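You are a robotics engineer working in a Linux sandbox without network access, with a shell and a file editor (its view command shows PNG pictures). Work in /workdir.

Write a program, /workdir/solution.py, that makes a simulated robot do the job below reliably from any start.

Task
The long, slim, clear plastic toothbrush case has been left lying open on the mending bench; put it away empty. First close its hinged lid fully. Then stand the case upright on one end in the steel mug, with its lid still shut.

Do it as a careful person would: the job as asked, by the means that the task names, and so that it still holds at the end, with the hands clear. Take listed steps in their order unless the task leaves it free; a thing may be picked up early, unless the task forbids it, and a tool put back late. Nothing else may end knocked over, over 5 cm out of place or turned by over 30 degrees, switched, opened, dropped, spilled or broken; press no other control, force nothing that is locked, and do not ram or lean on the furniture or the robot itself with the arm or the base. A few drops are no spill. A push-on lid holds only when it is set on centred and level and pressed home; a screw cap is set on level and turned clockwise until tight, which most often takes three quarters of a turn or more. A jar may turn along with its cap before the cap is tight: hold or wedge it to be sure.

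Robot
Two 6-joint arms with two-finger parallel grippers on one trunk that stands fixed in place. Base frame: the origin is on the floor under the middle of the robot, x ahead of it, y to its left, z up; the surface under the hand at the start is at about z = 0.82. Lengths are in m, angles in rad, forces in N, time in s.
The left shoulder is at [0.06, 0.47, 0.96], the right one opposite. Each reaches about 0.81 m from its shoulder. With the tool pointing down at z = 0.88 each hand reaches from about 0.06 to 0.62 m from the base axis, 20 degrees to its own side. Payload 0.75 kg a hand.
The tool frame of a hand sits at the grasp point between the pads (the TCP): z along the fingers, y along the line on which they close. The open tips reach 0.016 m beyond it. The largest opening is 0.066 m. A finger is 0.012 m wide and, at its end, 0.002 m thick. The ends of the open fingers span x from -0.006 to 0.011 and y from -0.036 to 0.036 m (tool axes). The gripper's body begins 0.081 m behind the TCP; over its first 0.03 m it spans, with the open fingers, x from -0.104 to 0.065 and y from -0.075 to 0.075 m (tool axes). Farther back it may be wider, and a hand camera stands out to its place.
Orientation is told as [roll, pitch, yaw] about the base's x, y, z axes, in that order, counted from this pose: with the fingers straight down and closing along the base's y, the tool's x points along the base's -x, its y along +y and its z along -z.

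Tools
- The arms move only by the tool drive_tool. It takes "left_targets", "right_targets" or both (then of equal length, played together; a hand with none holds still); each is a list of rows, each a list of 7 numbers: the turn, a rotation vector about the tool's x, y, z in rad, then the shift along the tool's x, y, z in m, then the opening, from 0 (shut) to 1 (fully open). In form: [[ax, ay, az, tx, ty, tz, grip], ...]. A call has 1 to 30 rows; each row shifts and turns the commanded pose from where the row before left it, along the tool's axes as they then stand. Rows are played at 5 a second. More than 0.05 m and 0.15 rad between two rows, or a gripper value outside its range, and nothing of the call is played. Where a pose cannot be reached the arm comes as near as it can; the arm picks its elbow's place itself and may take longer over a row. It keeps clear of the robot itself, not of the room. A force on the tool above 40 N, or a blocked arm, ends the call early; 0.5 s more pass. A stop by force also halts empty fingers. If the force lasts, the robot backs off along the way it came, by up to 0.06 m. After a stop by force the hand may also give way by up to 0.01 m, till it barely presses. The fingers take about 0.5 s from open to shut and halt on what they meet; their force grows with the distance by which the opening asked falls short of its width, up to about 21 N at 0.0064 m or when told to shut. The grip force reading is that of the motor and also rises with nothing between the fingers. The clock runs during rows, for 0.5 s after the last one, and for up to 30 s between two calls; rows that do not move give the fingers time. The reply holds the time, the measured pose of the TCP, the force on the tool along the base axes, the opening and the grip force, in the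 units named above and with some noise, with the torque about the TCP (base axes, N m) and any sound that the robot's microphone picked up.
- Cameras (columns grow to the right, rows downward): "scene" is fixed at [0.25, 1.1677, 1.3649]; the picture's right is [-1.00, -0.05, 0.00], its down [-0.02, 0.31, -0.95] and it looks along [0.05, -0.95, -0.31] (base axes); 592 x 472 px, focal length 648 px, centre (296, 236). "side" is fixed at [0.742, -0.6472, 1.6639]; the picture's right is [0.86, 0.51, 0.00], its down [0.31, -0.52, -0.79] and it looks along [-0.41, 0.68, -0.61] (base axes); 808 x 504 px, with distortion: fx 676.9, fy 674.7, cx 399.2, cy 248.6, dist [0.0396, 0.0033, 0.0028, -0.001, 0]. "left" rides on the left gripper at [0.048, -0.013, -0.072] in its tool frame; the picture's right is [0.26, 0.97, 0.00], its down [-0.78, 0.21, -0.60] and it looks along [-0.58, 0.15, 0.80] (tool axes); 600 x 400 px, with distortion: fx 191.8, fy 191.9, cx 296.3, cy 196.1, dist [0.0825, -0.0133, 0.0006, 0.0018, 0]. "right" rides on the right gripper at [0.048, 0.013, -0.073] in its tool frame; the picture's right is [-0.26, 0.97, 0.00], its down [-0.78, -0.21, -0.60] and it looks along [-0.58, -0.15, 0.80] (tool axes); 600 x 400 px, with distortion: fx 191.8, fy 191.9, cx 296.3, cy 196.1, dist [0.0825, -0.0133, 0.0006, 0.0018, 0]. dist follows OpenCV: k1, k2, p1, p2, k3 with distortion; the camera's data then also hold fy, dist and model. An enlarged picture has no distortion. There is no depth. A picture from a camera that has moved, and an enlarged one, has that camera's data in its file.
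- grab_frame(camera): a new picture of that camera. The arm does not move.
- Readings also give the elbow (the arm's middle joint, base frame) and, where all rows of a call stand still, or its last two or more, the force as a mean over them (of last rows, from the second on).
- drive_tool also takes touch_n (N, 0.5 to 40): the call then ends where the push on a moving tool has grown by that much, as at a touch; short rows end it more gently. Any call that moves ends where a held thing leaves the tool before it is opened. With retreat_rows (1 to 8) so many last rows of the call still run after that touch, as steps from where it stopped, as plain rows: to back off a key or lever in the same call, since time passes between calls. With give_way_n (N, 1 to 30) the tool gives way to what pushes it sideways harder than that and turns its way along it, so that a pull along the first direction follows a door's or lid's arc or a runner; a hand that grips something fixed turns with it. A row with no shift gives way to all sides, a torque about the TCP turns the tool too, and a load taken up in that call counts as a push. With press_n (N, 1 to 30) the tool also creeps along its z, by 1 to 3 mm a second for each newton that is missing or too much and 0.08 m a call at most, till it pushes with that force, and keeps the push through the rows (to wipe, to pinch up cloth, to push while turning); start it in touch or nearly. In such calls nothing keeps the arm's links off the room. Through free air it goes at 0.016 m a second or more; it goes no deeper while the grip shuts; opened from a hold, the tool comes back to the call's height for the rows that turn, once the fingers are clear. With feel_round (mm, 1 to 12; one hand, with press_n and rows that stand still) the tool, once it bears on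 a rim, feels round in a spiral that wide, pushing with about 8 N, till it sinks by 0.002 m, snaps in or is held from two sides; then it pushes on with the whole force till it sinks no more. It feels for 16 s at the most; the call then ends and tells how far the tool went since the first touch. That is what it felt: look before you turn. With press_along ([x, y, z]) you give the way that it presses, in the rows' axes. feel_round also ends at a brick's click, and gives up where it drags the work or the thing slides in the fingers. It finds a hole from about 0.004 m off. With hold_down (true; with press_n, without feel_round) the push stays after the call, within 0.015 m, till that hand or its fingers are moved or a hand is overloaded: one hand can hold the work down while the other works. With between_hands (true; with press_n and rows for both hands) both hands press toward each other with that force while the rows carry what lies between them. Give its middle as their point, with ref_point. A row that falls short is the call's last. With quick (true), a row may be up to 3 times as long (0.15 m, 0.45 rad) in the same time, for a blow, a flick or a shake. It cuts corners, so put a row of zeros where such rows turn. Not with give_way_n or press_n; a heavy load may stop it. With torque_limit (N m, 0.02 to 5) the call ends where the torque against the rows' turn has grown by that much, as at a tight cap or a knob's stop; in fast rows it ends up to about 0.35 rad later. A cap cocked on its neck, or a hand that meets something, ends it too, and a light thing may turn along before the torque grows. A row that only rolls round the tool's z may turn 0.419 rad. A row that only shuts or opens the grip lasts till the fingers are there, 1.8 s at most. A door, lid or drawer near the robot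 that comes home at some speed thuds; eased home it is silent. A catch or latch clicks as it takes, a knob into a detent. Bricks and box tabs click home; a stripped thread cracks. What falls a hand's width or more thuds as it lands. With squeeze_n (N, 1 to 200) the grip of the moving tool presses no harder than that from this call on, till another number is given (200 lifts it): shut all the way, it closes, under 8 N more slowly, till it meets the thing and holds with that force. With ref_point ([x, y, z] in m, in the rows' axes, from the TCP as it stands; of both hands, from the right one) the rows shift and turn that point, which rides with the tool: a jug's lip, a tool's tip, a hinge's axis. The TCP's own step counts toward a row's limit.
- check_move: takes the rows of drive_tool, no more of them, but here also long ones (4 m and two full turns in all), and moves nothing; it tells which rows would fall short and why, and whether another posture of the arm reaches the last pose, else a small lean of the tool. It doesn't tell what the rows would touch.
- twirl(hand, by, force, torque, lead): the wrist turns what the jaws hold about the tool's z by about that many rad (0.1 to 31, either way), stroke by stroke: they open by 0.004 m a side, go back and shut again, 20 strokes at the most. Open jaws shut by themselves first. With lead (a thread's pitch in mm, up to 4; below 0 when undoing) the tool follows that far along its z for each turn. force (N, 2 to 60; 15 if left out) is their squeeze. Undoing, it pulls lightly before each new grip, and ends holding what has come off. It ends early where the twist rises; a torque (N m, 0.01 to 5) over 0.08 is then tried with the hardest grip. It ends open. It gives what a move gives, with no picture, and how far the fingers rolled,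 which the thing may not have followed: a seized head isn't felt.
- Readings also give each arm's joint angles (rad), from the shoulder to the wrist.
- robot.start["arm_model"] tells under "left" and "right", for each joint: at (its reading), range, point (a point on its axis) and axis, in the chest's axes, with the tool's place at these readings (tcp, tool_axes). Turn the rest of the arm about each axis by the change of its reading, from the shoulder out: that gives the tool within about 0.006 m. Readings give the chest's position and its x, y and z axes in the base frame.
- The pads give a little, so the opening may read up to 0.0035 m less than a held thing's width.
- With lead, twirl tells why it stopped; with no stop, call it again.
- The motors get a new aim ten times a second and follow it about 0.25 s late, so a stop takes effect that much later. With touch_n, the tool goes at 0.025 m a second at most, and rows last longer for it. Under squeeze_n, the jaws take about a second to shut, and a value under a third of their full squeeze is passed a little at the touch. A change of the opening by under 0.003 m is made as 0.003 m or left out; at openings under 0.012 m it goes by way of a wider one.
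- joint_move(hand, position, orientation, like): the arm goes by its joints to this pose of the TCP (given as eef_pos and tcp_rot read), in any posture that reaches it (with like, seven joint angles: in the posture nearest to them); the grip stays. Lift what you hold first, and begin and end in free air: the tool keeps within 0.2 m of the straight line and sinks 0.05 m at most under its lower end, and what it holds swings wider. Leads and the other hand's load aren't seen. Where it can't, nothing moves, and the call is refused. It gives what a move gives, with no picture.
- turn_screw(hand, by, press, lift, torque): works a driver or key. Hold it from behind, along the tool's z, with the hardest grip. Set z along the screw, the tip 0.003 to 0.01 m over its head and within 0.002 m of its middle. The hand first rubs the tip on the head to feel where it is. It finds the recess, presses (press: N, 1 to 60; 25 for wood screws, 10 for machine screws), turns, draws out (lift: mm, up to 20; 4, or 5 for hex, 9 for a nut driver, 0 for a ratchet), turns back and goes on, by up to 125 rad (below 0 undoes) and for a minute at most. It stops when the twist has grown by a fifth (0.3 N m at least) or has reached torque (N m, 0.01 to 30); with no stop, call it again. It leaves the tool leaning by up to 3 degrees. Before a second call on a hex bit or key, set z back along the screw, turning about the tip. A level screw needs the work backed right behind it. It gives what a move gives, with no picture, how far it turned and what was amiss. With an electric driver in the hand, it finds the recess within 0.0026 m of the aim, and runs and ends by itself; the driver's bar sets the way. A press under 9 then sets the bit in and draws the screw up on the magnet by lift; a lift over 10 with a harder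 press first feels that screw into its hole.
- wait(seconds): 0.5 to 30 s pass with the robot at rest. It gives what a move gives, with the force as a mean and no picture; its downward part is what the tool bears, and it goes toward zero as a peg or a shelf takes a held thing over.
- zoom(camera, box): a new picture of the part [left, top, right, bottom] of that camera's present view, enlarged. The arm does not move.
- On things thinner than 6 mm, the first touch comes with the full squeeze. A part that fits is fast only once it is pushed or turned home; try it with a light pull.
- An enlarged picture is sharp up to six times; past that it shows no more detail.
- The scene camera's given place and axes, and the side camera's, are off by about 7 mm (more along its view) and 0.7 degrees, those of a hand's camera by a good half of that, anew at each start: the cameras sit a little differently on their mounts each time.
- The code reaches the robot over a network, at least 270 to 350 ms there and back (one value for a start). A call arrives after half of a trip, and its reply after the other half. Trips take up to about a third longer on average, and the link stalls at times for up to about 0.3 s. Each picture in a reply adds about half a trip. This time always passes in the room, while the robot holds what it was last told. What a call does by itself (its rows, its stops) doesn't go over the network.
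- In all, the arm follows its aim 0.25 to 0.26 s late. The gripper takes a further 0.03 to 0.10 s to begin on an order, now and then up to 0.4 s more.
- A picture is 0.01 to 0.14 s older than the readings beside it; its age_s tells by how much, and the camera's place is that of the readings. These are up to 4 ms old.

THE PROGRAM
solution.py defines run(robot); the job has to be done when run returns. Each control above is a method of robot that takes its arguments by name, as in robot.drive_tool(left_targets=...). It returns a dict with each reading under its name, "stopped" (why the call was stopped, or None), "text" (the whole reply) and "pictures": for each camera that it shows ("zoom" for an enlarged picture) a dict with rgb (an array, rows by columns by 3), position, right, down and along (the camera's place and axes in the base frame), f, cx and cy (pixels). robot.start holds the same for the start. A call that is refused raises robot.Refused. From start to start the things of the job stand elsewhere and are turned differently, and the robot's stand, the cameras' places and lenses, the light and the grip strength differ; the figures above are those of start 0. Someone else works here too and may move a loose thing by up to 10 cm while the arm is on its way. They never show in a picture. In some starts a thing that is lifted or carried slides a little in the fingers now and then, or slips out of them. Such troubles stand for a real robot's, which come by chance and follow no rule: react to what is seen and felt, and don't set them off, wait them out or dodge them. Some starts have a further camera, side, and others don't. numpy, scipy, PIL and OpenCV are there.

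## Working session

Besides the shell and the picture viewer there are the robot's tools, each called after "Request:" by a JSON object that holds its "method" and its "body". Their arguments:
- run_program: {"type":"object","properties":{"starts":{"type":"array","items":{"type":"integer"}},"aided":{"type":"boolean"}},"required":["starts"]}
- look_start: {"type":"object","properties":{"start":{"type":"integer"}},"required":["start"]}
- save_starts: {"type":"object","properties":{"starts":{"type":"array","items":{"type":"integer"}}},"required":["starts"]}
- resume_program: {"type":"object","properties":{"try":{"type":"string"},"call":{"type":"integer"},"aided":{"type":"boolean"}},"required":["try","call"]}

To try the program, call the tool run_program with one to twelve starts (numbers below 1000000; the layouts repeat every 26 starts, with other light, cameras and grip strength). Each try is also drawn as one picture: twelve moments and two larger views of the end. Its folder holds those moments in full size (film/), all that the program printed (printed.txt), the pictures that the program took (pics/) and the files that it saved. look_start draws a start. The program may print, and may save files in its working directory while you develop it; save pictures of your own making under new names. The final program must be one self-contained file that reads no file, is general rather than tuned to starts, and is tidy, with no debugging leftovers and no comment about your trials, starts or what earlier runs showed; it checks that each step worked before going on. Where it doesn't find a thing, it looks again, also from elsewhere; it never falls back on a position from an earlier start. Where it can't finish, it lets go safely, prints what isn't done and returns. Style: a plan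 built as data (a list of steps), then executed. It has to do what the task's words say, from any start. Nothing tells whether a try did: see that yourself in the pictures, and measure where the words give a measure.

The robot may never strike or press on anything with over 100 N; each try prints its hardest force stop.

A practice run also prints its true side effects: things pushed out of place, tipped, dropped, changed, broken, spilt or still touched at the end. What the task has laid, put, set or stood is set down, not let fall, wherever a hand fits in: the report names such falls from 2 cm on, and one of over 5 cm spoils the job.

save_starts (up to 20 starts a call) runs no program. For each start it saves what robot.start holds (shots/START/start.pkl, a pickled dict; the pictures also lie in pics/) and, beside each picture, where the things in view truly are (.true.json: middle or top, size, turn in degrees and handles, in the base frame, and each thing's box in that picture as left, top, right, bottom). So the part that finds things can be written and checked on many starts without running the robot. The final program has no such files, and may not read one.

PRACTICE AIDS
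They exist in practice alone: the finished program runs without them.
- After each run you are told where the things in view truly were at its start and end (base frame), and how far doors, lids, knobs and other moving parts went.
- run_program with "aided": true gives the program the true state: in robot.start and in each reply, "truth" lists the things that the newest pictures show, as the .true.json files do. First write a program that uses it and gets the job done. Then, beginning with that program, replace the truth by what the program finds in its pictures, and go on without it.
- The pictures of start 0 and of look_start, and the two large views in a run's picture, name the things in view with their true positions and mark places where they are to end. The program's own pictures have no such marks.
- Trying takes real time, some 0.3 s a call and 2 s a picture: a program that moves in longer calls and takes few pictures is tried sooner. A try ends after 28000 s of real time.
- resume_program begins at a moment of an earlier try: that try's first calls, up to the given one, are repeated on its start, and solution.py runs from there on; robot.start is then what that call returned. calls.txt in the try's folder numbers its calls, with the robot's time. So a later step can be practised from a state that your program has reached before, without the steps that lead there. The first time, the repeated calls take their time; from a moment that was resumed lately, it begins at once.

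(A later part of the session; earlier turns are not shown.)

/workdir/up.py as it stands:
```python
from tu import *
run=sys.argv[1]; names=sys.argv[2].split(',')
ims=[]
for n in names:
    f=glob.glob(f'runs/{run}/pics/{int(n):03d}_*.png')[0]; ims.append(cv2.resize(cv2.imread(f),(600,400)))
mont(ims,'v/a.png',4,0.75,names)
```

```bash
cd /workdir && python up.py 037_start8421 81,84,88,90,93,95,97,100,111,128,132,135 && sed -n 1005,1445p solution.py
```

```text
        return cheapest([best], "the case cannot be brought within reach of the mug")


# ---------------------------------------------------------------- the job

def outlook(arm, aside=0.3, yaw=30, tilt=33):
    """A pose high over the bench's front edge. The first of them is also where the arm waits."""
    side = np.sign(arm.kin.shoulder[1])
    return Pose([0.21, aside * side, 1.14], rz(-yaw * DEG * side) @ ry(-tilt * DEG) @ TOOL_DOWN)


OUTLOOKS = [(0.45, 0, 33), (0.1, 0, 25), (0.55, -20, 20), (0.25, 0, 45)]


class Job:
    """What is known of the case and the mug, and the steps of the work."""

    def __init__(self, robot):
        self.robot = robot
        self.arms = [Arm(robot, name) for name in ("left", "right")]
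        self.planner = Planner(self.arms)
        self.arm = self.grip = self.heading = self.empty_mouth = None
        self.case, self.place, self.dead_ends = POSTURES[0], np.zeros(2), []
        self.sighted = self.released = False
        self.doubts = self.presses = self.regrips = self.misses = 0

    @property
    def latched(self):
        return any(arm.clicked for arm in self.arms)

    @property
    def holding(self):
        return bool(self.grip and self.arm) and 0.025 < self.arm.opening < 0.042

    @property
    def tipped(self):
        return self.case.bottom == LID and self.case.opening > FOLDED

    # moving and looking

    def go(self, arm, pose, load=None):
        if self.arm not in (None, arm):
            self.park()
        self.arm = arm
        arm.follow(self.planner.route(arm, pose, load))
        if norm(arm.lag) > 0.01:
            arm.jump(pose)
            arm.line(pose)

    def park(self):
        if self.arm:
            self.go(self.arm, outlook(self.arm))
            self.arm.set_grip(0)
        self.arm = None

    def look(self, camera):
        arm = next((arm for arm in self.arms if arm.name == camera), None)
        return View(self.robot.grab_frame(camera=camera)["pictures"][camera], arm)

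    def look_round(self):
        return [self.look(camera) for camera in self.robot.start["pictures"]]

    def look_closely(self, point):
        """An enlarged view of a point from the working hand."""
        arm = self.arm
        picture = self.robot.start["pictures"][arm.name]
        local = (point - (arm.pose @ arm.mount).p) @ (arm.pose @ arm.mount).R
        half, size = np.array([120, 80]), np.array(picture["rgb"].shape[1::-1])
        middle = np.clip([picture["cx"], picture["cy"]] + picture["f"] * local[:2] / local[2], half, size - half)
        box = np.r_[middle - half, middle + half].astype(int).tolist()
        return View(self.robot.zoom(camera=arm.name, box=box)["pictures"]["zoom"], arm, shadows=False)

    def track(self, hinge):
        """Bring the place of the case up to date from the working hand's view."""
        agreement, case = refit_case(self.look(self.arm.name), self.case, 0.014, hinge * DEG)
        if agreement < max(0.5 - 0.08 * self.doubts, 0.2):
            self.doubts += 1
            raise Setback("the case is not where it was")
        self.case = case

    def approach(self, arm, motion, hinge=0):
        """Make a motion with open fingers, looking at each of its poses and making up for what is seen.

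        From close by, the lid's angle and the case's distance are hard to tell apart,
        so each look starts from the angle that was seen from afar.
        """
        arm.grip, posture = 1.0, {"opening": self.case.opening, "roll": self.case.tipping}
        planned = self.case.middle
        self.go(arm, self.case.frame @ motion()[0])
        for stage in range(len(motion())):
            for again in range(3):
                if stage or again:
                    arm.line(self.case.frame @ motion()[stage], step=0.012)
                self.case = replace(self.case, **posture)
                self.track(hinge)
                if norm(self.case.middle - planned) > 0.025 + 0.01 * self.doubts:
                    self.doubts += 1
                    raise Setback("the case has been moved")
                miss = (self.case.frame @ motion()[stage]).inverse() @ arm.pose
                if abs(miss.p[1]) < 0.007 and norm(miss.p) < 0.014:
                    break
        arm.line(self.case.frame @ motion()[-1], step=0.006)

    def sink(self, depths):
        """Lower the hand by these depths in turn. Tells whether it touched, and stops there."""
        arm, top, free = self.arm, self.arm.target, self.arm.lag[2]
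        for depth in depths:
            arm.line(top + -depth * UP, step=0.006)
            free = min(free, arm.lag[2])
            if arm.lag[2] > 0.005 + np.clip(free, 0, 0.003):
                return True
        return False

    def squeeze(self, *widths):
        self.arm.set_grip(0)
        if min(abs(self.arm.opening + 0.0015 - width) for width in widths) > 0.004:
            raise Setback("the fingers did not close on the case")

    def ferry(self, spot, grip):
        arm, lift = self.arm, LIFT * UP
        arm.line(arm.target + lift, spot @ grip + lift)
        self.case = self.case.at(spot)
        self.sink(LIFT + np.array([-0.018, -0.006, 0.001]))

    def let_go(self):
        """Set down what is held, open the fingers a little and draw them back."""
        arm = self.arm
        if self.holding:
            spot = self.planner.shelf(arm, self.case, self.grip)
            self.go(arm, spot @ self.grip + LIFT * UP, self.grip.inverse())
            self.case = self.case.at(spot)
            self.sink(np.arange(0.01, LIFT + 0.012, 0.005))
        self.grip = None
        if arm and arm.pose.p[2] < RIM + 0.1:
            arm.set_grip(min(arm.opening + 0.016, JAWS))
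            arm.line(backed(arm.target, 0.03), backed(arm.target, 0.05) + 0.02 * UP, spare=-0.04)

    # the steps

    def calibrate(self):
        reading = self.robot.wait(seconds=0.5)
        for arm in self.arms:
            arm.reading = reading
            arm.skew += mounting_error(self.look(arm.name))

    def unfold_arms(self):
        for arm in sorted(self.arms, key=lambda arm: norm(arm.pose.p - outlook(arm).p)):
            arm.jump(outlook(arm))
            arm.set_grip(0)

    def survey(self):
        """Find the case and the mug with all cameras, and from further places if need be."""
        self.park()
        views, fits = self.look_round(), []
        for place, arm in [*product(OUTLOOKS, self.arms), (None, None)]:
            fits += [find_case(view, self.case) for view in views[len(fits):]]
            support, case = consensus(fits, self.dead_ends)
            lead, rim = find_mug(views)
            if arm is None or support > 0.6 and lead > 0.6:
                break
            arm.line(outlook(arm, *place), step=0.04)
            views.append(self.look(arm.name))
            arm.line(outlook(arm), step=0.04)
        if lead < 0.2:
            raise Setback("the mug is nowhere to be seen")
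        self.planner.rim = rim
        if support < 0.15:
            self.dead_ends = []
            raise Setback("the case is nowhere to be seen")
        self.case, self.sighted = best_posture(views, fits, case, replace(self.case, z=TABLE)), support > 1
        self.planner.bench = Bench([view for view in views if view.arm], case)

    def locate(self):
        """Look the case over from near by, and from other sides if it does not show clearly."""
        expected, fits, sighted, self.sighted = self.case, [], self.sighted, False
        for slant in (0, 0, 50, -50):
            arm, pose = self.planner.view(expected.frame.p + 0.02 * UP, expected.yaw + slant * DEG)
            arm.grip = 1.0
            self.go(arm, pose)
            agreement, case = find_case(self.look(arm.name), expected)
            fits.append((agreement, case))
            if agreement < 0.4 and not sighted or agreement > 0.7 and norm(case.middle - expected.middle) < 0.04:
                break
            if agreement > 0.4:
                expected = expected.centred(*case.middle, case.yaw)
        agreement, case = max(reversed(fits), key=lambda fit: min(fit[0], 0.8))
        if agreement < 0.45:
            self.dead_ends.append(self.case.middle)
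            raise Setback("the case is not where it was")
        if norm(case.middle - self.place) > 0.03:
            self.place, self.doubts = case.middle, 0
        if self.latched and (case.opening < 40 * DEG or agreement < 0.65):
            case = replace(POSTURES[2], x=case.x, y=case.y, yaw=case.yaw)
        else:
            for arm in self.arms:
                arm.clicked = False
        self.case, self.planner.crest = replace(case, opening=min(case.opening, WIDE)), RIM

    def rock(self):
        """Rock the open case from its lid back on to its tray."""
        arm, hold = cheapest(self.planner.holds(self.case, rocking, 0.004), "no arm can reach the case")
        self.approach(arm, lambda: rocking(self.case, hold)[:2], hinge=2)
        arm.set_grip(0)
        arm.line(*(self.case.frame @ pose for pose in rocking(self.case, hold)[2:]), step=0.005)
        self.case = replace(self.case.shifted(0, 0.05), yaw=self.case.yaw + np.pi, bottom=TRAY, roll=0.0)
        self.survey()
        self.locate()
        if self.tipped:
            raise Setback("the case still lies on its lid")

    def fold(self):
        """Pinch the standing flap and fold it well past the upright."""
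        arm, hold, spot = self.planner.closing(self.case)
        self.approach(arm, lambda: pinching(self.case, hold), hinge=2)
        self.squeeze(self.case.flap)
        astride = pinching(self.case, hold)[-1]
        self.case = self.case.at(Pose((arm.pose @ astride.inverse()).p, self.case.frame.R))
        if spot:
            self.ferry(spot, astride)
        arm.line(*(self.case.frame @ pose for pose in folding(self.case, hold)), step=0.006)
        self.case = replace(self.case.at(self.case.frame @ Pose([0, -LEAD, 0])), opening=55 * DEG, roll=0.0)
        arm.set_grip(self.case.flap + 0.015)
        out, above = (self.case.frame @ pose for pose in leaving(self.case, hold))
        arm.line(out, step=0.01)
        arm.grip = 1.0
        arm.line(above, step=0.01)
        self.track(15)
        if self.case.opening > FOLDED:
            raise Setback("the lid did not stay folded")

    def sweep(self):
        """Stroke the flap down on to its catch."""
        arm, hold = cheapest(self.planner.holds(self.case, sweeping, 0.004), "no arm can reach the lid")
        self.approach(arm, lambda: sweeping(self.case, hold)[:1], hinge=8)
        arm.set_grip(0)
        poses = [self.case.frame @ pose for pose in sweeping(self.case, hold)]
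        arm.line(*poses[1:3], step=0.012)
        arm.line(*poses[3:], step=0.004)
        self.case = replace(self.case.at(self.case.frame @ Pose([0, -0.006, 0])), opening=8 * DEG)
        arm.line(arm.target + 0.02 * UP, self.case.frame @ pressing(self.case, hold, 0)[0])
        arm.set_grip(JAWS)
        self.track(8)
        if self.case.opening > LAID:
            raise Setback("the lid did not stay down")

    def press(self):
        """Press the flap's free edge, ever harder, until the catch clicks."""
        along = (0.026, 0.029, 0.023)[self.presses % 3]

        def motion(case, hold):
            return pressing(case, hold, along)

        arm, hold = cheapest(self.planner.holds(self.case, motion, 0.004), "no arm can reach the lid")
        self.approach(arm, lambda: motion(self.case, hold)[:2], hinge=2)
        arm.set_grip(PRONGS)
        self.presses += 1
        arm.line(*(self.case.frame @ pose for pose in motion(self.case, hold)[2:]), step=0.004)
        flat, depth = arm.target, 0.0
        while not self.latched and arm.force[2] < 37 and depth < min(0.05, arm.lag[2] + 0.012):
            depth += np.clip((38 - arm.force[2]) / 2500, 0.0015, 0.006)
            arm.line(flat + -depth * UP, step=0.003)
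        arm.line(flat + 0.002 * UP, backed(flat, 0.03), step=0.012)
        if not self.latched:
            raise Setback("the catch did not click")

    def clasp(self, arm, hold):
        self.case = replace(self.case, opening=0.0, bottom=TRAY, roll=0.0)
        self.approach(arm, lambda: gripping(self.case, hold))
        self.squeeze(WIDTH, TRAY + LID)
        seen = self.case.parts()[0].inverse() @ arm.pose
        self.grip = Pose(seen.p * [1, 0, 1], ry(np.arctan2(-seen.R[0, 2], -seen.R[2, 2])) @ rz(hold.flip) @ TOOL_DOWN)

    def relay(self):
        """Move the shut case to where a hand can take it to the mug, unless it lies so already."""
        takers = self.planner.takers()
        if any(np.isfinite(option[0]) for option in self.planner.taking(self.case.frame, takers)):
            return
        arm, hold, spot = self.planner.relaying(self.case, takers)
        self.clasp(arm, hold)
        self.ferry(spot, gripping(self.case, hold)[-1])
        self.grip = None
        self.let_go()
        self.locate()

    def take(self):
        options = self.planner.taking(self.case.frame, self.planner.takers())
        arm, hold, end = cheapest(options, "no arm can take the case to the mug")
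        self.case = replace(self.case, yaw=self.case.yaw + end)
        self.clasp(arm, hold)
        self.misses = 0
        arm.line(arm.target + 0.04 * UP, step=0.012)
        agreement, grip = fit_held(self.look(arm.name), arm.pose, self.grip)
        if agreement > 0.62:
            self.grip = grip
        slide = gripping(self.case, hold)[-1].inverse() @ self.grip
        slid = self.grip.p - gripping(self.case, hold)[-1].p
        if self.regrips < 2 and (abs(slid[0]) > 0.025 or slid[2] > 0.013 or slide.R[2, 2] < np.cos(10 * DEG)):
            self.regrips += 1
            raise Setback("the case has slid in the fingers")

    def recheck_mug(self):
        """See whether the mug has been moved meanwhile."""
        self.misses += 1
        if self.misses > 2 + self.regrips // 2:
            raise Setback("the case will not go in, held as it is")
        views = self.look_round()
        lead, rim = find_mug(views)
        if lead > 0.4:
            self.planner.rim = rim
        self.empty_mouth = np.nan_to_num([mouth_tint(view, self.planner.rim) for view in views])

    def face_mug(self):
        arm, planner = self.arm, self.planner
        options = [(cost + 0.2 * planner.travel(arm, upright(planner.rim, heading, HOVER) @ self.grip), heading)
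                   for cost, heading in planner.headings(arm, self.grip, 0.004)]
        self.heading, = cheapest(options, "the hand cannot stand the case in the mug in this grip")

    def erect(self):
        """Turn the case upright beside the mug and see how it sits in the fingers."""
        arm = self.arm
        self.face_mug()
        for pose in self.planner.backdrops(arm, self.heading, self.grip)[:6:2]:
            self.go(arm, pose, self.grip.inverse())
            end = (arm.pose @ self.grip.inverse() @ Pose([LENGTH / 2 - 0.01, 0, TRAY])).p
            agreement, grip = fit_held(self.look_closely(end), arm.pose, self.grip)
            if agreement > 0.5:
                self.grip = grip
                break
        self.face_mug()

    def spot_rim(self, slack):
        clarity, rim = fit_rim(self.look_closely(self.planner.rim), self.planner.rim, slack)
        if clarity < max(0.36 - 0.03 * self.doubts, 0.27):
            self.doubts += 1
            self.draw_out()
            raise Setback("the mug is not where it was")
        self.planner.rim = rim

    def draw_out(self):
        """Raise the case straight up, until its lower end is well over the rim."""
        end = (self.arm.target @ self.grip.inverse() @ Pose([LENGTH / 2, 0, 0])).p
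        self.arm.line(self.arm.target + max(0.0, RIM + HOVER - end[2]) * UP, step=0.012)

    def aim(self):
        """Bring the case's lower end over the middle of the mug."""
        arm, planner = self.arm, self.planner
        self.go(arm, sighting(arm, planner.rim, self.heading) @ self.grip, self.grip.inverse())
        self.spot_rim(0.04)
        for height in (0.025, 0.012, 0.012, 0.012):
            arm.line(upright(planner.rim, self.heading, height) @ self.grip, step=0.012)
            self.spot_rim(0.015)
            miss = (upright(planner.rim, self.heading, height) @ self.grip).p - arm.pose.p
            if height < 0.02 and norm(miss[:2]) < 0.003:
                break

    def lower(self):
        """Lower the case to the mug's floor. How the rim seems to drift on the way tells the true vertical."""
        arm, planner = self.arm, self.planner
        high, first = arm.pose.p[2], planner.rim
        arm.line(upright(first, self.heading, 0.008) @ self.grip, step=0.006)
        if self.sink([0.012, 0.018, 0.024, 0.03, 0.038]):
            self.draw_out()
            raise Setback("the case met the mug's rim")
        if self.sink([0.01, 0.02, 0.028]):
            return
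        self.spot_rim(0.03)
        if norm(planner.rim[:2] - first[:2]) < 0.011:
            askew = np.clip(np.cross(UP, planner.rim - first) / (high - arm.pose.p[2]), -0.09, 0.09)
            plumb = Pose(planner.rim, turn(askew)) @ upright(np.zeros(3), self.heading, -0.064)
            arm.line(plumb @ self.grip, step=0.006)
        if not self.sink(np.arange(0.008, 0.055, 0.005)):
            self.draw_out()
            raise Setback("the case did not reach the mug's floor")

    def release(self):
        arm, self.grip, self.released = self.arm, None, True
        self.planner.crest = STANDING
        arm.set_grip(0.042)
        arm.set_grip(JAWS)
        arm.line(backed(arm.target, 0.03), backed(arm.target, 0.08), step=0.012)

    def check(self):
        """With the hands clear, see that the case shows in the mug's mouth and that it lies nowhere else."""
        near = [self.look(self.arm.name)] if self.arm else []
        self.planner.crest = STANDING
        self.park()
        views = self.look_round() + near
        tints = np.array([mouth_tint(view, self.planner.rim) for view in views])
        change = tints - np.pad(self.empty_mouth, (0, len(near)))
        needed, self.released = 1 if self.released else 5, False
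        if not (change > needed).any() or lies_apart(views, self.planner.rim):
            raise Setback("the case is not in the mug")


Step = namedtuple("Step", "name action purpose resume resume_holding due", defaults=[None, lambda job: True])
PLAN = [
    Step("calibrate", Job.calibrate, "see how the hand cameras sit", "calibrate"),
    Step("unfold", Job.unfold_arms, "clear the cameras' view", "unfold"),
    Step("survey", Job.survey, "find the case and the mug", "survey"),
    Step("locate", Job.locate, "look the case over", "survey"),
    Step("rock", Job.rock, "set the case back on its tray", "survey", due=lambda job: job.tipped),
    Step("fold", Job.fold, "fold the lid forward", "survey", due=lambda job: job.case.opening > FOLDED),
    Step("sweep", Job.sweep, "lay the lid down", "locate", due=lambda job: job.case.opening > LAID),
    Step("press", Job.press, "press the lid home", "locate", due=lambda job: not job.latched),
    Step("relay", Job.relay, "bring the case within reach of the mug", "locate"),
    Step("take", Job.take, "take the case", "locate"),
    Step("recheck", Job.recheck_mug, "see where the mug is now", "survey"),
    Step("erect", Job.erect, "turn the case upright", "check"),
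    Step("aim", Job.aim, "bring the case over the mug", "check", "recheck"),
    Step("lower", Job.lower, "lower the case into the mug", "check", "recheck"),
    Step("release", Job.release, "let go of the case", "check"),
    Step("check", Job.check, "see that the case stands in the mug", "survey"),
]
MAX_SETBACKS = 20


def run(robot):
    job, names = Job(robot), [step.name for step in PLAN]
    index, setbacks, troubles = 0, 0, (Setback, robot.Refused, ValueError, cv2.error)
    while index < len(PLAN):
        step = PLAN[index]
        try:
            if step.due(job):
                step.action(job)
            index += 1
        except troubles as setback:
            print(f"{step.name}: {setback}")
            setbacks += 1
            job.planner.caution *= 0.6 if isinstance(setback, Impasse) else 1
            if job.holding and step.resume_holding and setbacks < MAX_SETBACKS:
                index = names.index(step.resume_holding)
                continue
            for _ in range(3):
                with suppress(*troubles):
                    job.let_go()
                    break
            if setbacks == MAX_SETBACKS:
                print("Not done: " + "; ".join(step.purpose for step in PLAN[index:]) + ".")
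                return
            index = names.index(step.resume)
    print("Done: the case is shut and stands in the mug.")
```

View /workdir/v/a.png

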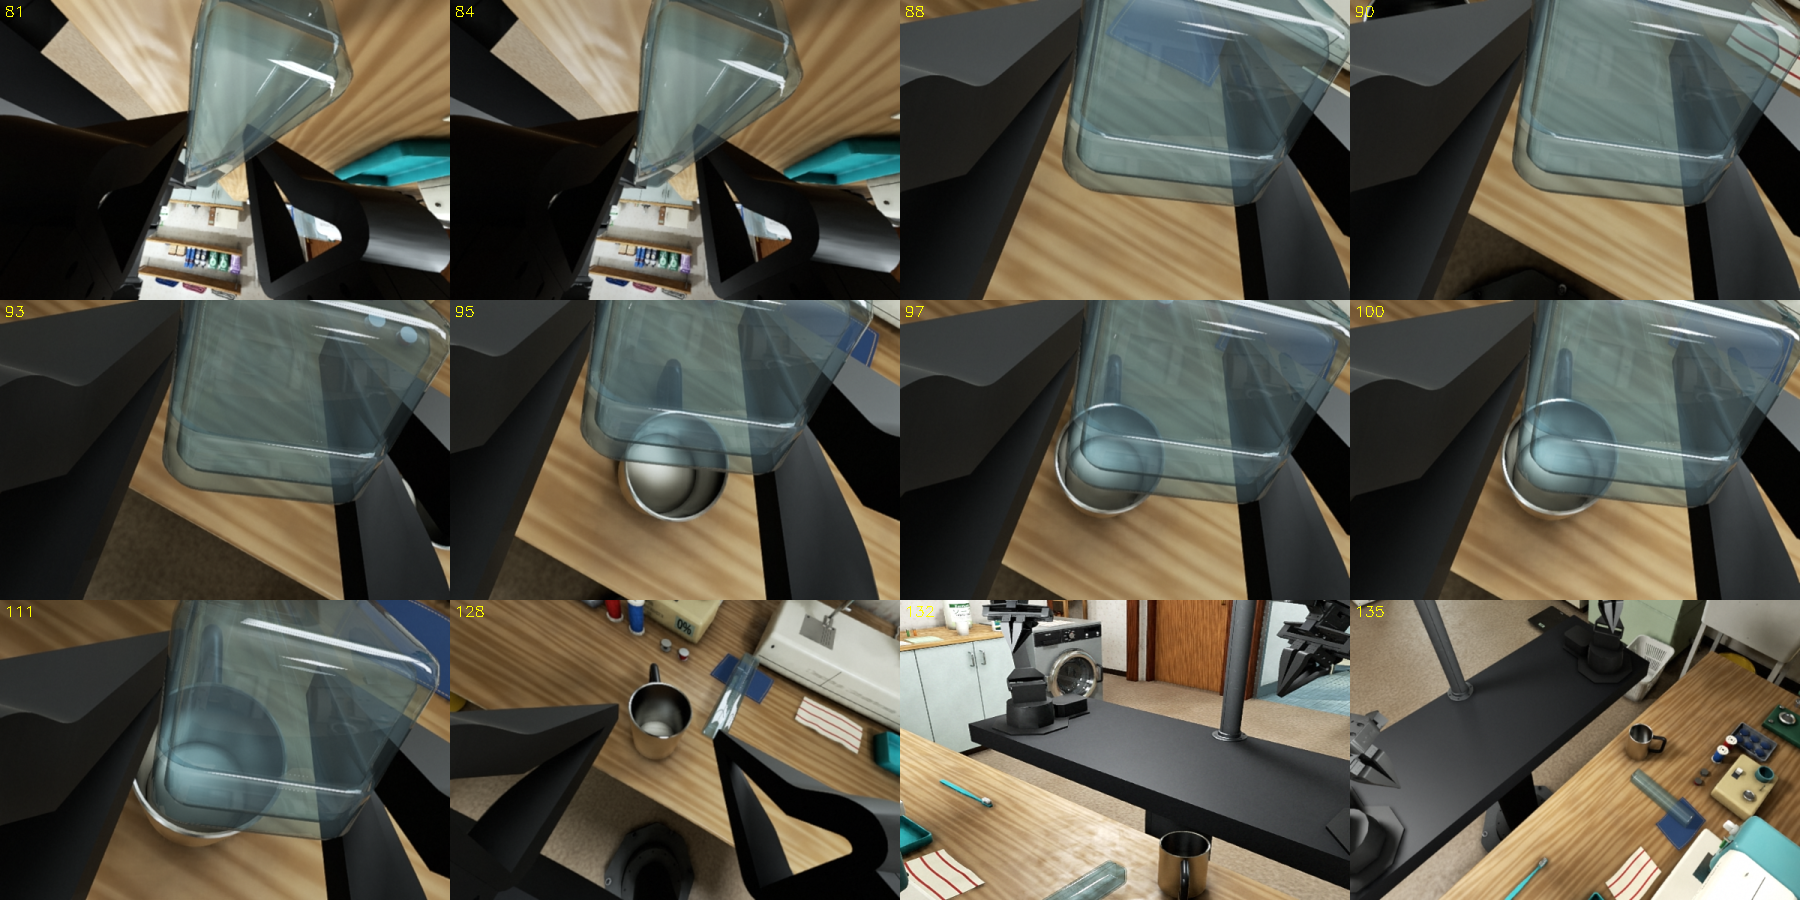

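```bash
cd /workdir && sed -n 1,30p solution.py && sed -n 255,705p solution.py
```

```text
"""Close the toothbrush case and stand it in the steel mug.

The lid is pinched and folded forward while the tray bears on the bench, then
pressed home with the fingertips. The shut case is gripped across its width,
turned upright and lowered into the mug under the eye of the hand camera.
"""
from collections import namedtuple
from contextlib import suppress
from dataclasses import dataclass, replace
from itertools import chain, product

import cv2
import numpy as np
from scipy import ndimage
from scipy.spatial.transform import Rotation

TABLE = 0.82
LENGTH, WIDTH, TRAY, LID = 0.194, 0.036, 0.022, 0.011
MUG_RADIUS, MUG_HEIGHT, MUG_DEPTH, HANDLE = 0.035, 0.088, 0.081, 0.046
TIP, JAWS = 0.016, 0.066
BACK_LIMIT = 0.61

DEG = np.pi / 180
WIDE, FOLDED, LAID = 110 * DEG, 68 * DEG, 22 * DEG
UP = np.array([0.0, 0.0, 1.0])
TOOL_DOWN = np.diag([-1.0, 1.0, -1.0])


class Setback(Exception):
    """A step did not have the effect that it should have."""

        self.grip = opening / JAWS
        self.follow([self.goal])


# ---------------------------------------------------------------- pictures

def grid(*axes):
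    return np.array(list(product(*axes)), float)


def blur(image, sigma):
    return cv2.GaussianBlur(image.astype(np.float32), (0, 0), sigma)


def ramp(value, low, high):
    return np.clip((value - low) / (high - low), 0, 1)


CELL = 0.003
XS, YS = np.arange(0.12, 0.75, CELL), np.arange(-0.85, 0.85, CELL)


def convolve(image, kernel):
    return cv2.filter2D(np.float32(image), -1, np.float32(kernel), borderType=cv2.BORDER_CONSTANT)


def finger_shapes(opening):
    """The two fingers as wedges, in the tool's frame."""
    wedge = np.vstack([grid((-0.001, 0.0095), [0], [0.015]), grid((-0.026, 0.0235), (0.0065, 0.034), [-0.058])])
    return [(wedge + [0, opening / 2, 0]) * [1, side, 1] for side in (-1, 1)]


class View:
    """A picture, freed of distortion, with its camera and what each pixel says about the wood.

    Its tint is a mix of the colour channels in which the wood's grain cancels,
    so that clear plastic stands out as a step above the bench's level.
    Shadows raise the tint too, but leave the wood as warm in colour as before.
    """

    def __init__(self, picture, arm=None, shadows=True):
        self.camera, self.arm = camera_of(picture) + (arm.pose.R @ arm.skew if arm else 0), arm
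        self.focal, self.centre = picture["f"], np.array([picture["cx"], picture["cy"]])
        rgb, seen = picture["rgb"], np.full(picture["rgb"].shape[:2], 255, np.uint8)
        if picture.get("dist") is not None:
            lens = np.array([[self.focal, 0, self.centre[0]], [0, picture["fy"], self.centre[1]], [0, 0, 1]])
            plain = np.array([[self.focal, 0, self.centre[0]], [0, self.focal, self.centre[1]], [0, 0, 1]])
            rgb, seen = (cv2.undistort(image, lens, np.array(picture["dist"]), None, plain) for image in (rgb, seen))
        for finger in finger_shapes(arm.opening) if arm else ():
            cv2.fillConvexPoly(seen, cv2.convexHull(self.project(arm.pose.place(finger)).round().astype(np.int32)), 0)
        self.seen = cv2.erode(seen, np.ones((5, 5), np.uint8)) == 255
        self.logs = red, green, blue = np.moveaxis(np.log(blur(rgb, 0.8) + 8), -1, 0)
        tint, sure = self.against_wood(self.on_bench() & (red - blue > 0.2) & (red > np.log(60)))
        light, warmth = (np.median(image[sure]) if sure.any() else 9.0 for image in (green, red - blue))
        self.tint = tint = np.float32(np.minimum(tint, 0.7) * (1 - ramp(red, np.log(252), np.log(260))))
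        tinted, warm = ramp(tint, 0.04, 0.09), shadows * (red - blue) / warmth
        self.wood = np.float32(np.maximum(1 - tinted, ramp(warm, 0.85, 1)) * self.seen)
        self.ground = np.float32(np.maximum(1 - ramp(tint, 0.05, 0.25), self.wood))
        self.clear = np.float32(tinted * ramp(green - light, -1.3, -0.9) * (1 - ramp(warm, 1, 1.15)) * self.seen)
        self.bare = np.float32((1 - tinted) * (red - blue > 0.55 * warmth) * self.seen)
        self.litter = self.seen & (np.maximum(green, blue) - red > 0.35)

    def on_bench(self):
        rows, columns = np.indices(self.seen.shape)
        rays = np.dstack([columns - self.centre[0], rows - self.centre[1], np.full(rows.shape, self.focal)])
        rays = rays @ self.camera.R.T
        ahead = self.camera.p[0] + rays[..., 0] * (TABLE - self.camera.p[2]) / np.minimum(rays[..., 2], -1e-3)
        return self.seen & (ahead > 0.28) & (ahead < 0.6) & (rays[..., 2] < 0)

    def against_wood(self, wood):
        """The grain-free mix, less its level on the wood round about; and the pixels that are surely wood."""
        red, green, blue = self.logs
        if wood.sum() < 500:
            return np.ones_like(red), np.zeros_like(wood)
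        tint = green - red / 0.65
        wood = wood & (tint < np.percentile(tint[wood], 40) + 0.12)
        inner = cv2.erode(wood.astype(np.uint8), np.ones((9, 9), np.uint8)) > 0
        if inner.sum() > 500:
            grain_red, grain_green = ((channel - blur(channel, 3))[inner] for channel in (red, green))
            tint = green - red / np.clip(grain_red @ grain_green / (grain_green @ grain_green), 0.5, 0.8)
        level = usual = np.percentile(tint[wood], 45)
        for slack in (0.07, 0.05, 0.04):
            weight = np.float32(self.seen & (np.abs(tint - level + 0.04) < slack + 0.04) & (red - blue > 0.15))
            sums = [cv2.resize(blur(cv2.resize(image, None, fx=0.25, fy=0.25, interpolation=cv2.INTER_AREA), 6),
                               red.shape[::-1]) for image in (weight * (tint - usual), weight)]
            level = usual + sums[0] / (sums[1] + 0.01)
        return tint - level, wood

    def project(self, points):
        local = (points - self.camera.p) @ self.camera.R
        return self.centre + self.focal * local[..., :2] / np.maximum(local[..., 2:], 0.005)

    def sample(self, image, pixels):
        return ndimage.map_coordinates(image, np.moveaxis(pixels[..., ::-1], -1, 0), np.float32, order=1)

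    def from_above(self, images, z, xs=XS, ys=YS):
        """The images as they fall on a level grid at height z."""
        pixels = self.project(np.stack(np.broadcast_arrays(xs[:, None], ys, z), -1))
        return [self.sample(image, pixels) for image in images]

    def pixels_across(self, length, point):
        return length * self.focal / norm(point - self.camera.p)


# ---------------------------------------------------------------- outlines

def silhouette(view, frames, shapes):
    """Points on the outline of some convex shapes: their shape, their place on it and the outward normal."""
    corners = [view.project(frame.place(shape)).astype(np.float32) for frame, shape in zip(frames, shapes)]
    hulls = [cv2.convexHull(pixels, returnPoints=False)[:, 0] for pixels in corners]
    found = []
    for part, (shape, pixels, hull) in enumerate(zip(shapes, corners, hulls)):
        for a, b in zip(hull, np.roll(hull, -1)):
            run = pixels[b] - pixels[a]
            count = int(min(norm(run) / 2.5, norm(shape[b] - shape[a]) / 0.004) + 0.7)
            for share in (np.arange(count) + 0.5) / max(count, 1):
                found.append([part, *(shape[a] + share * (shape[b] - shape[a])), *(run[::-1] * [1, -1] / norm(run))])
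    found = np.array(found).reshape(-1, 6)
    parts, points, normals = found[:, 0].astype(int), found[:, 1:4], found[:, 4:]
    beyond = view.project(Pose.stack(frames)[parts].place(points[:, None])[:, 0]) + 3 * normals
    outer = [all(cv2.pointPolygonTest(pixels[hull], pixel.tolist(), False) < 0 for pixels, hull in zip(corners, hulls))
             for pixel in beyond]
    return parts[outer], points[outer], normals[outer]


def mounting_error(view):
    """How far a hand's camera sits from its stated place, along the tool's axes, by where the dark fingers show."""
    tool, light, error = view.arm.pose, np.exp(view.logs).mean(0), np.zeros(3)
    _, points, normals = silhouette(view, [tool, tool], finger_shapes(view.arm.opening))
    points, normals = tool.place(points[points[:, 2] > -0.026]), normals[points[:, 2] > -0.026]
    for step, count, gap in ((0.002, 10, 3), (0.0008, 4, 1), (0.0003, 3, 1)):
        errors = error + step * grid(*[range(-count, count + 1)] * 3)
        pixels = view.project(points - errors[:, None])
        contrast = view.sample(light, pixels + gap * normals) - view.sample(light, pixels - gap * normals)
        error = errors[np.tanh(contrast / 60).mean(1).argmax()]
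    return error @ tool.R


def nearest_steps(view, pixels, normals, reach):
    """How far out along each normal the tint steps down to bare wood, and how clearly it does."""
    offsets = np.arange(-reach - 4, reach + 4.1, 0.5)
    lines = pixels[:, None] + offsets[:, None] * normals[:, None]
    tint, seen, clear, ground = (view.sample(image, lines) for image in (view.tint, view.seen, view.clear, view.ground))
    fall = tint[:, 6:-10] - tint[:, 10:-6]
    peak = fall >= ndimage.maximum_filter1d(fall, 5, axis=1)
    bare = np.maximum(ground[:, 13:-3], ground[:, 16:])
    worth = ramp(fall, 0.01, 0.06) * peak * bare * seen[:, 12:-4] * clear[:, 5:-11]
    best = (worth * (1 - 0.4 * (offsets[8:-8] / reach) ** 2)).argmax(1)
    return offsets[8:-8][best], worth[np.arange(len(best)), best]


def fit_outline(view, frames_of, shapes, start, spread, reach):
    """Move a model onto the outline of the clear plastic.

    Gives the share of the outline in view that agrees, the model's numbers,
    and the share of the whole outline that agrees.
    """
    start, spread = np.asarray(start, float), np.asarray(spread, float)
    change = np.zeros(len(start))

    def pixels_of(change):
        frames = Pose.stack(frames_of(start + change * spread))[part]
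        return view.project(frames.place(points[:, None])[:, 0])

    reach = np.clip(reach, 4, 30)
    for reach in (reach, 0.7 * reach + 1, 0.3 * reach + 2, 3, None):
        part, points, normals = silhouette(view, frames_of(start + change * spread), shapes)
        if len(part) < 8:
            return 0.0, start, 0.0
        pixels = pixels_of(change)
        offsets, worth = nearest_steps(view, pixels, normals, reach or 1.5)
        if reach is None or worth.sum() < 4:
            break
        goal, softness = (normals * pixels).sum(1) + offsets, max(1.0, reach / 5)
        for _ in range(4):
            misses = (normals * pixels_of(change)).sum(1) - goal
            slopes = np.column_stack([(normals * pixels_of(change + 0.01 * unit)).sum(1) - goal - misses
                                      for unit in np.eye(len(start))]) / 0.01
            weights = 0.4 * worth / (softness ** 2 + misses ** 2)
            change = change - np.linalg.solve(slopes.T * weights @ slopes + np.eye(len(start)),
                                              slopes.T * weights @ misses + change)
    shown = view.sample(view.seen, pixels + 4 * normals) * view.sample(view.seen, pixels - 4 * normals) > 0.9
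    outside = np.max([view.sample(view.wood, pixels + out * normals) for out in (3, 5)], 0)
    inside = view.sample(view.bare, pixels - 2.5 * normals)
    votes, strain = (np.sqrt(worth) * (0.3 + 0.7 * outside) - 2 * inside)[shown].sum(), 0.004 * change @ change
    return votes / max(shown.sum(), 0.35 * len(part)) - strain, start + change * spread, votes / len(part) - strain


# ---------------------------------------------------------------- the case

def rounded_box(height):
    quarter = np.array([[LENGTH / 2, WIDTH / 2 - 0.005], [LENGTH / 2 - 0.0015, WIDTH / 2 - 0.0015],
                        [LENGTH / 2 - 0.005, WIDTH / 2]])
    return np.array([[*(corner * signs), z] for corner in quarter for signs in grid((-1, 1), (-1, 1))
                     for z in (0, height)])


@dataclass(frozen=True)
class Case:
    """The case on the bench. Its frame lies under the middle of its lower part, with the hinge towards +y.

    The lower part is the tray, or the lid if the case has tipped over; the other part is the flap.
    """

    x: float
    y: float
    yaw: float
    opening: float
    bottom: float = TRAY
    z: float = TABLE
    roll: float = 0.0
    pitch: float = 0.0

    @property
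    def flap(self):
        return TRAY + LID - self.bottom

    @property
    def tipping(self):
        """The roll, if it is more than an error of the camera's reading."""
        return self.roll * (self.roll < -8 * DEG)

    @property
    def frame(self):
        return Pose([self.x, self.y, self.z], rz(self.yaw))

    @property
    def middle(self):
        return np.mean([part.p[:2] for part in self.parts()], 0)

    def centred(self, x, y, yaw):
        turned = replace(self, x=0.0, y=0.0, yaw=yaw)
        return replace(turned, x=x - turned.middle[0], y=y - turned.middle[1])

    def at(self, frame):
        return replace(self, x=frame.p[0], y=frame.p[1], z=frame.p[2], yaw=np.arctan2(frame.R[1, 0], frame.R[0, 0]))

    def shifted(self, along, aside):
        return self.at(self.frame @ Pose([along, aside, 0]))

    def parts(self):
        """The frames of the lower part and the flap, as they appear to a camera that is read slightly askew."""
        lower = self.frame @ Pose(R=rx(self.roll) @ ry(self.pitch))
        return [lower, lower @ Pose([0, WIDTH / 2, self.bottom], rx(-self.opening)) @ Pose([0, -WIDTH / 2, 0])]


def fit_case(view, guess, slack, hinge=0.0):
    """The case near a guess that may be off by `slack` metres and, in its hinge, by `hinge` radians."""
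    names = ("x", "y", "yaw", "opening", "z", "roll", "pitch")
    guess = replace(guess, pitch=0.0)
    heave = 0.004 + 0.03 * norm((guess.frame.p - view.camera.p)[:2])

    def case_of(numbers):
        case = replace(guess, **dict(zip(names, numbers)))
        z = np.clip(case.z, TABLE - 2.2 * heave, TABLE + 2.2 * heave)
        return replace(case, opening=max(case.opening, 0.0), z=z)

    agreement, numbers, evidence = fit_outline(
        view, lambda numbers: case_of(numbers).parts(), [rounded_box(guess.bottom), rounded_box(guess.flap)],
        [getattr(guess, name) for name in names], [slack, slack, 6 * slack, hinge, heave, 0.04, 0.04],
        view.pixels_across(slack, guess.frame.p))
    return agreement, case_of(numbers), evidence


def refit_case(view, guess, slack, hinge=0.0):
    """The same, tried from several places, since an outline easily settles on the long sides alone."""

    def best_of(seeds):
        return max((fit_case(view, seed, slack, hinge) for seed in seeds),
                   key=lambda fit: 0.25 * fit[0] + 0.75 * fit[2] - 1.2 * norm(fit[1].frame.p - guess.frame.p))[:2]

    _, case = best_of([guess.shifted(0, aside) for aside in (0, -slack, slack)]
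                      + [replace(guess, opening=guess.opening + 1.5 * hinge)])
    along = (case.frame.inverse() @ guess.frame).p[0]
    case = replace(guess, x=case.x, y=case.y, yaw=case.yaw, opening=case.opening)
    return best_of(case.shifted(along + shift, 0) for shift in (0, -0.018, 0.018, -0.04, 0.04))


def streaks(view, count):
    """The likeliest places and directions of a long clear thing with wood on both sides."""
    clear, wood = view.from_above([view.clear, view.wood], TABLE + 0.018)
    scores, yaws = [], np.arange(0, 180, 7.5) * DEG
    for yaw in yaws:
        along, across = np.tensordot(rz(-yaw)[:2, :2], np.mgrid[-45:46, -45:46] * CELL, 1)

        def mean(image, middle, half):
            patch = (np.abs(along - middle[0]) < half[0]) & (np.abs(across - middle[1]) < half[1])
            return convolve(image, patch / patch.sum())

        left, right = (np.maximum(mean(wood, (0, side * 0.031), (0.08, 0.004)) * 0.9,
                                  mean(wood, (0, side * 0.05), (0.08, 0.005))) for side in (-1, 1))
        ends = sum(mean(wood, (side * 0.12, 0), (0.008, 0.014)) for side in (-1, 1))
        core = mean(clear, (0, 0), (0.088, 0.012)) + 0.2 * mean(clear, (0, 0), (0.097, 0.024))
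        scores.append(core ** 4 * (np.minimum(left, right) + 0.2 * (left + right) + 0.3 * ends))
    best, found = np.max(scores, 0) * ((XS > 0.22) & (XS < 0.62))[:, None], []
    for _ in range(count):
        i, j = np.unravel_index(best.argmax(), best.shape)
        if best[i, j] < 0.15:
            break
        found.append((XS[i], YS[j], yaws[np.argmax([score[i, j] for score in scores])]))
        best[np.hypot(XS[:, None] - XS[i], YS - YS[j]) < 0.05] = 0
    return found


POSTURES = [Case(0, 0, 0, WIDE), Case(0, 0, 0, 55 * DEG), Case(0, 0, 0, 0.0),
            Case(0, 0, 0, WIDE, LID, TABLE + 0.005, -15 * DEG), Case(0, 0, 0, 55 * DEG, LID)]


def find_case(view, expected, postures=POSTURES):
    """The case that agrees best with a picture, in the expected posture unless another is clearly better."""

    def fit(fitter, guess):
        agreement, case = fitter(view, guess, 0.02, min(guess.opening, 12 * DEG))[:2]
        turned = np.cos(case.yaw - expected.yaw) < 0 and expected.opening < FOLDED
        possible = 0.2 < case.x < BACK_LIMIT and case.opening < 135 * DEG
        return agreement - 0.1 * turned - (not possible), case, guess

    def polished(postures, places, count):
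        guesses = [posture.centred(x, y, yaw + end)
                   for posture, (x, y, yaw), end in product(postures, places, (0, np.pi))]
        fits = sorted((fit(fit_case, guess) for guess in guesses), key=lambda fit: -fit[0])[:count]
        return [fit(refit_case, replace(guess, x=case.x, y=case.y, yaw=case.yaw))[:2] for _, case, guess in fits]

    places = streaks(view, 2)
    nearby = [(*expected.shifted(0, aside).middle, expected.yaw) for aside in np.arange(-3, 4) * 0.025]
    fits = polished([expected], places + nearby, 4)
    agreement, case = max(fits, key=lambda fit: fit[0])
    if agreement < 0.75:
        others = polished(postures, places + [(*case.middle, case.yaw)], 3)
        fits += [(agreement - 0.17, case) for agreement, case in others if agreement > 0.68]
    return max(fits, key=lambda fit: fit[0])


def consensus(fits, dead_ends=()):
    """The case that most cameras agree on, at the mean of their places, and how much speaks for it."""
    weights = np.array([max(agreement, 0.01) ** 2 for agreement, _ in fits])
    middles = np.array([case.middle for _, case in fits])
    shares = weights * (norm(middles[:, None] - middles) < 0.07)
    support = shares.sum(1) - [0.5 * sum(norm(middle - end) < 0.05 for end in dead_ends) for middle in middles]
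    best = (support + weights).argmax()
    case = fits[best][1]
    return support[best], case.centred(*np.average(middles, 0, shares[best]), case.yaw)


def best_posture(views, fits, case, expected):
    """The case at this place, in the posture that agrees best with all the views that show it there."""
    shown = [(view, seen) for view, (_, seen) in zip(views, fits) if norm(seen.middle - case.middle) < 0.07]

    def support(posture, end):
        agreements = [refit_case(view, posture.centred(*seen.middle, case.yaw + end), 0.02,
                                 min(posture.opening, 4 * DEG))[0] for view, seen in shown]
        score = np.mean(np.square(np.maximum(agreements, 0)))
        return (max(score, 0.5) + 0.1 if posture is expected else score) - 0.04 * bool(end)

    posture, end = max(product([expected, *POSTURES], (0, np.pi)), key=lambda option: support(*option))
    return posture.centred(*case.middle, case.yaw + end)


def fit_held(view, tool, grip):
    """Where the tool really is in the frame of the shut case that it holds, if it was thought to be at `grip`."""

    def slid(numbers):
        return Pose(grip.p + numbers[:3], turn(numbers[3:]) @ grip.R)

    fits = [fit_outline(view, lambda numbers: [tool @ slid(numbers).inverse()], [rounded_box(TRAY + LID)],
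                        [along, 0, out, 0, swing, 0], [0.012, 0.002, 0.006, 0.03, 0.08, 0.03], 25)
            for along, out, swing in product((0, -0.025, 0.025), (0, 0.013, 0.026), (0, -0.15, 0.15, -0.3, 0.3))]
    agreement, numbers, _ = max(fits, key=lambda fit: fit[0] - 0.4 * abs(fit[1][4]) - 3 * norm(fit[1][:3]))
    return agreement, slid(numbers)


class Bench:
    """What the hand cameras show of the bench: how far ahead it begins and where it is bare."""

    def __init__(self, views, case):
        maps = np.array([view.from_above([view.bare, view.litter], TABLE) for view in views])
        wood, litter = maps.max(0) > 0.5
        cells = case.frame.inverse().place(np.stack(np.broadcast_arrays(XS[:, None], YS, case.z), -1))
        wood |= (np.abs(cells[..., 0]) < LENGTH / 2 + 0.03) & (np.abs(cells[..., 1]) < 0.06) & (XS[:, None] > 0.3)
        self.free = ndimage.binary_closing(wood, iterations=2) & ~ndimage.binary_dilation(litter, iterations=5)
        fronts = [ndimage.uniform_filter(bare, 9)[:, np.abs(YS) < 0.3] > 0.45 for bare in maps[:2, 0]]
        self.edge = np.clip(max(np.percentile(XS[front.argmax(0)], 40) for front in fronts), 0.29, 0.35)

    def bare(self, points):
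        """The share of these points that lie on bare wood or in the case's own place."""
        cells = (points[..., :2].reshape(-1, 2) - [XS[0], YS[0]]) / CELL
        return ndimage.map_coordinates(self.free, cells.T, float, order=0).mean()


# ---------------------------------------------------------------- the mug

RIM, STANDING = TABLE + MUG_HEIGHT, TABLE + LENGTH + 0.01


def rims(view, z, xs=XS, ys=YS):
    """For each cell of a level grid, how well the edges round it line up to the mug's rim."""
    cell = xs[1] - xs[0]
    seen, *colours = view.from_above([view.seen, *view.logs], z, xs, ys)
    seen = cv2.erode(seen, np.ones((5, 5))) > 0.9
    slopes = [np.gradient(blur(colour, max(0.5, 0.0007 / cell))) for colour in colours]
    edges = np.mean([(along + 1j * across) ** 2 for along, across in slopes], 0)
    edges *= seen / (np.abs(edges) + (33 * cell) ** 2)
    steps = np.arange(-int(0.04 / cell), int(0.04 / cell) + 1) * cell
    offsets = steps[:, None] + 1j * steps
    ring = np.exp(-0.5 * ((np.abs(offsets) - MUG_RADIUS + 0.001) / max(0.0012, 0.6 * cell)) ** 2)
    ring /= ring.sum()
    radial = ring * np.exp(2j * np.angle(offsets))
    aligned = convolve(edges.real, radial.real) + convolve(edges.imag, radial.imag)
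    return aligned / np.maximum(convolve(seen, ring), 0.7)


def find_mug(views):
    """Where most cameras see a rim, and by how much that place leads the next."""
    votes = sum(blur(ndimage.maximum_filter(ramp(rims(view, RIM), 0.25, 0.7), 13 if view.arm else 9), 2)
                for view in views)
    votes *= ((XS > 0.25) & (XS < 0.62))[:, None]
    i, j = np.unravel_index(votes.argmax(), votes.shape)
    return votes[i, j] - votes[np.hypot(XS[:, None] - XS[i], YS - YS[j]) > 0.06].max(), np.array([XS[i], YS[j], RIM])


def fit_rim(view, guess, slack):
    """The middle of the rim, within `slack` metres of a guess, and how clearly it shows."""
    xs, ys = (middle + np.arange(-slack - 0.04, slack + 0.04, 0.001) for middle in guess[:2])
    fits = []
    for z in RIM + np.arange(-0.016, 0.017, 0.004):
        score = rims(view, z, xs, ys)[40:-40, 40:-40]
        i, j = np.unravel_index(score.argmax(), score.shape)
        fits.append((score[i, j] - 200 * (z - RIM) ** 2, np.array([xs[40 + i], ys[40 + j], z])))
    return max(fits, key=lambda fit: fit[0])


def mouth_tint(view, rim):
    """How blue-green the mug's mouth looks, as it does with the case in it. Not a number if the rim does not show."""
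    clarity, rim = fit_rim(view, rim, 0.04)
    pixels = view.project(rim + grid(*[np.linspace(-0.012, 0.012, 5)] * 2, [0]))
    red, green, blue = (np.exp(view.sample(channel, pixels)) for channel in view.logs)
    return np.median((green + blue) / 2 - red) if clarity > 0.42 and view.sample(view.seen, pixels).all() else np.nan


def lies_apart(views, rim):
    """Whether several cameras see the shut case on the bench, other than in line with the mug."""
    fits = []
    for view in views:
        agreement, case = find_case(view, POSTURES[2], postures=[])
        sight = np.linspace(view.camera.p, case.frame.p, 100)
        fits.append((agreement * (norm(sight[:, :2] - rim[:2]).min() > 0.05), case))
    return consensus(fits)[0] > 1.1
```

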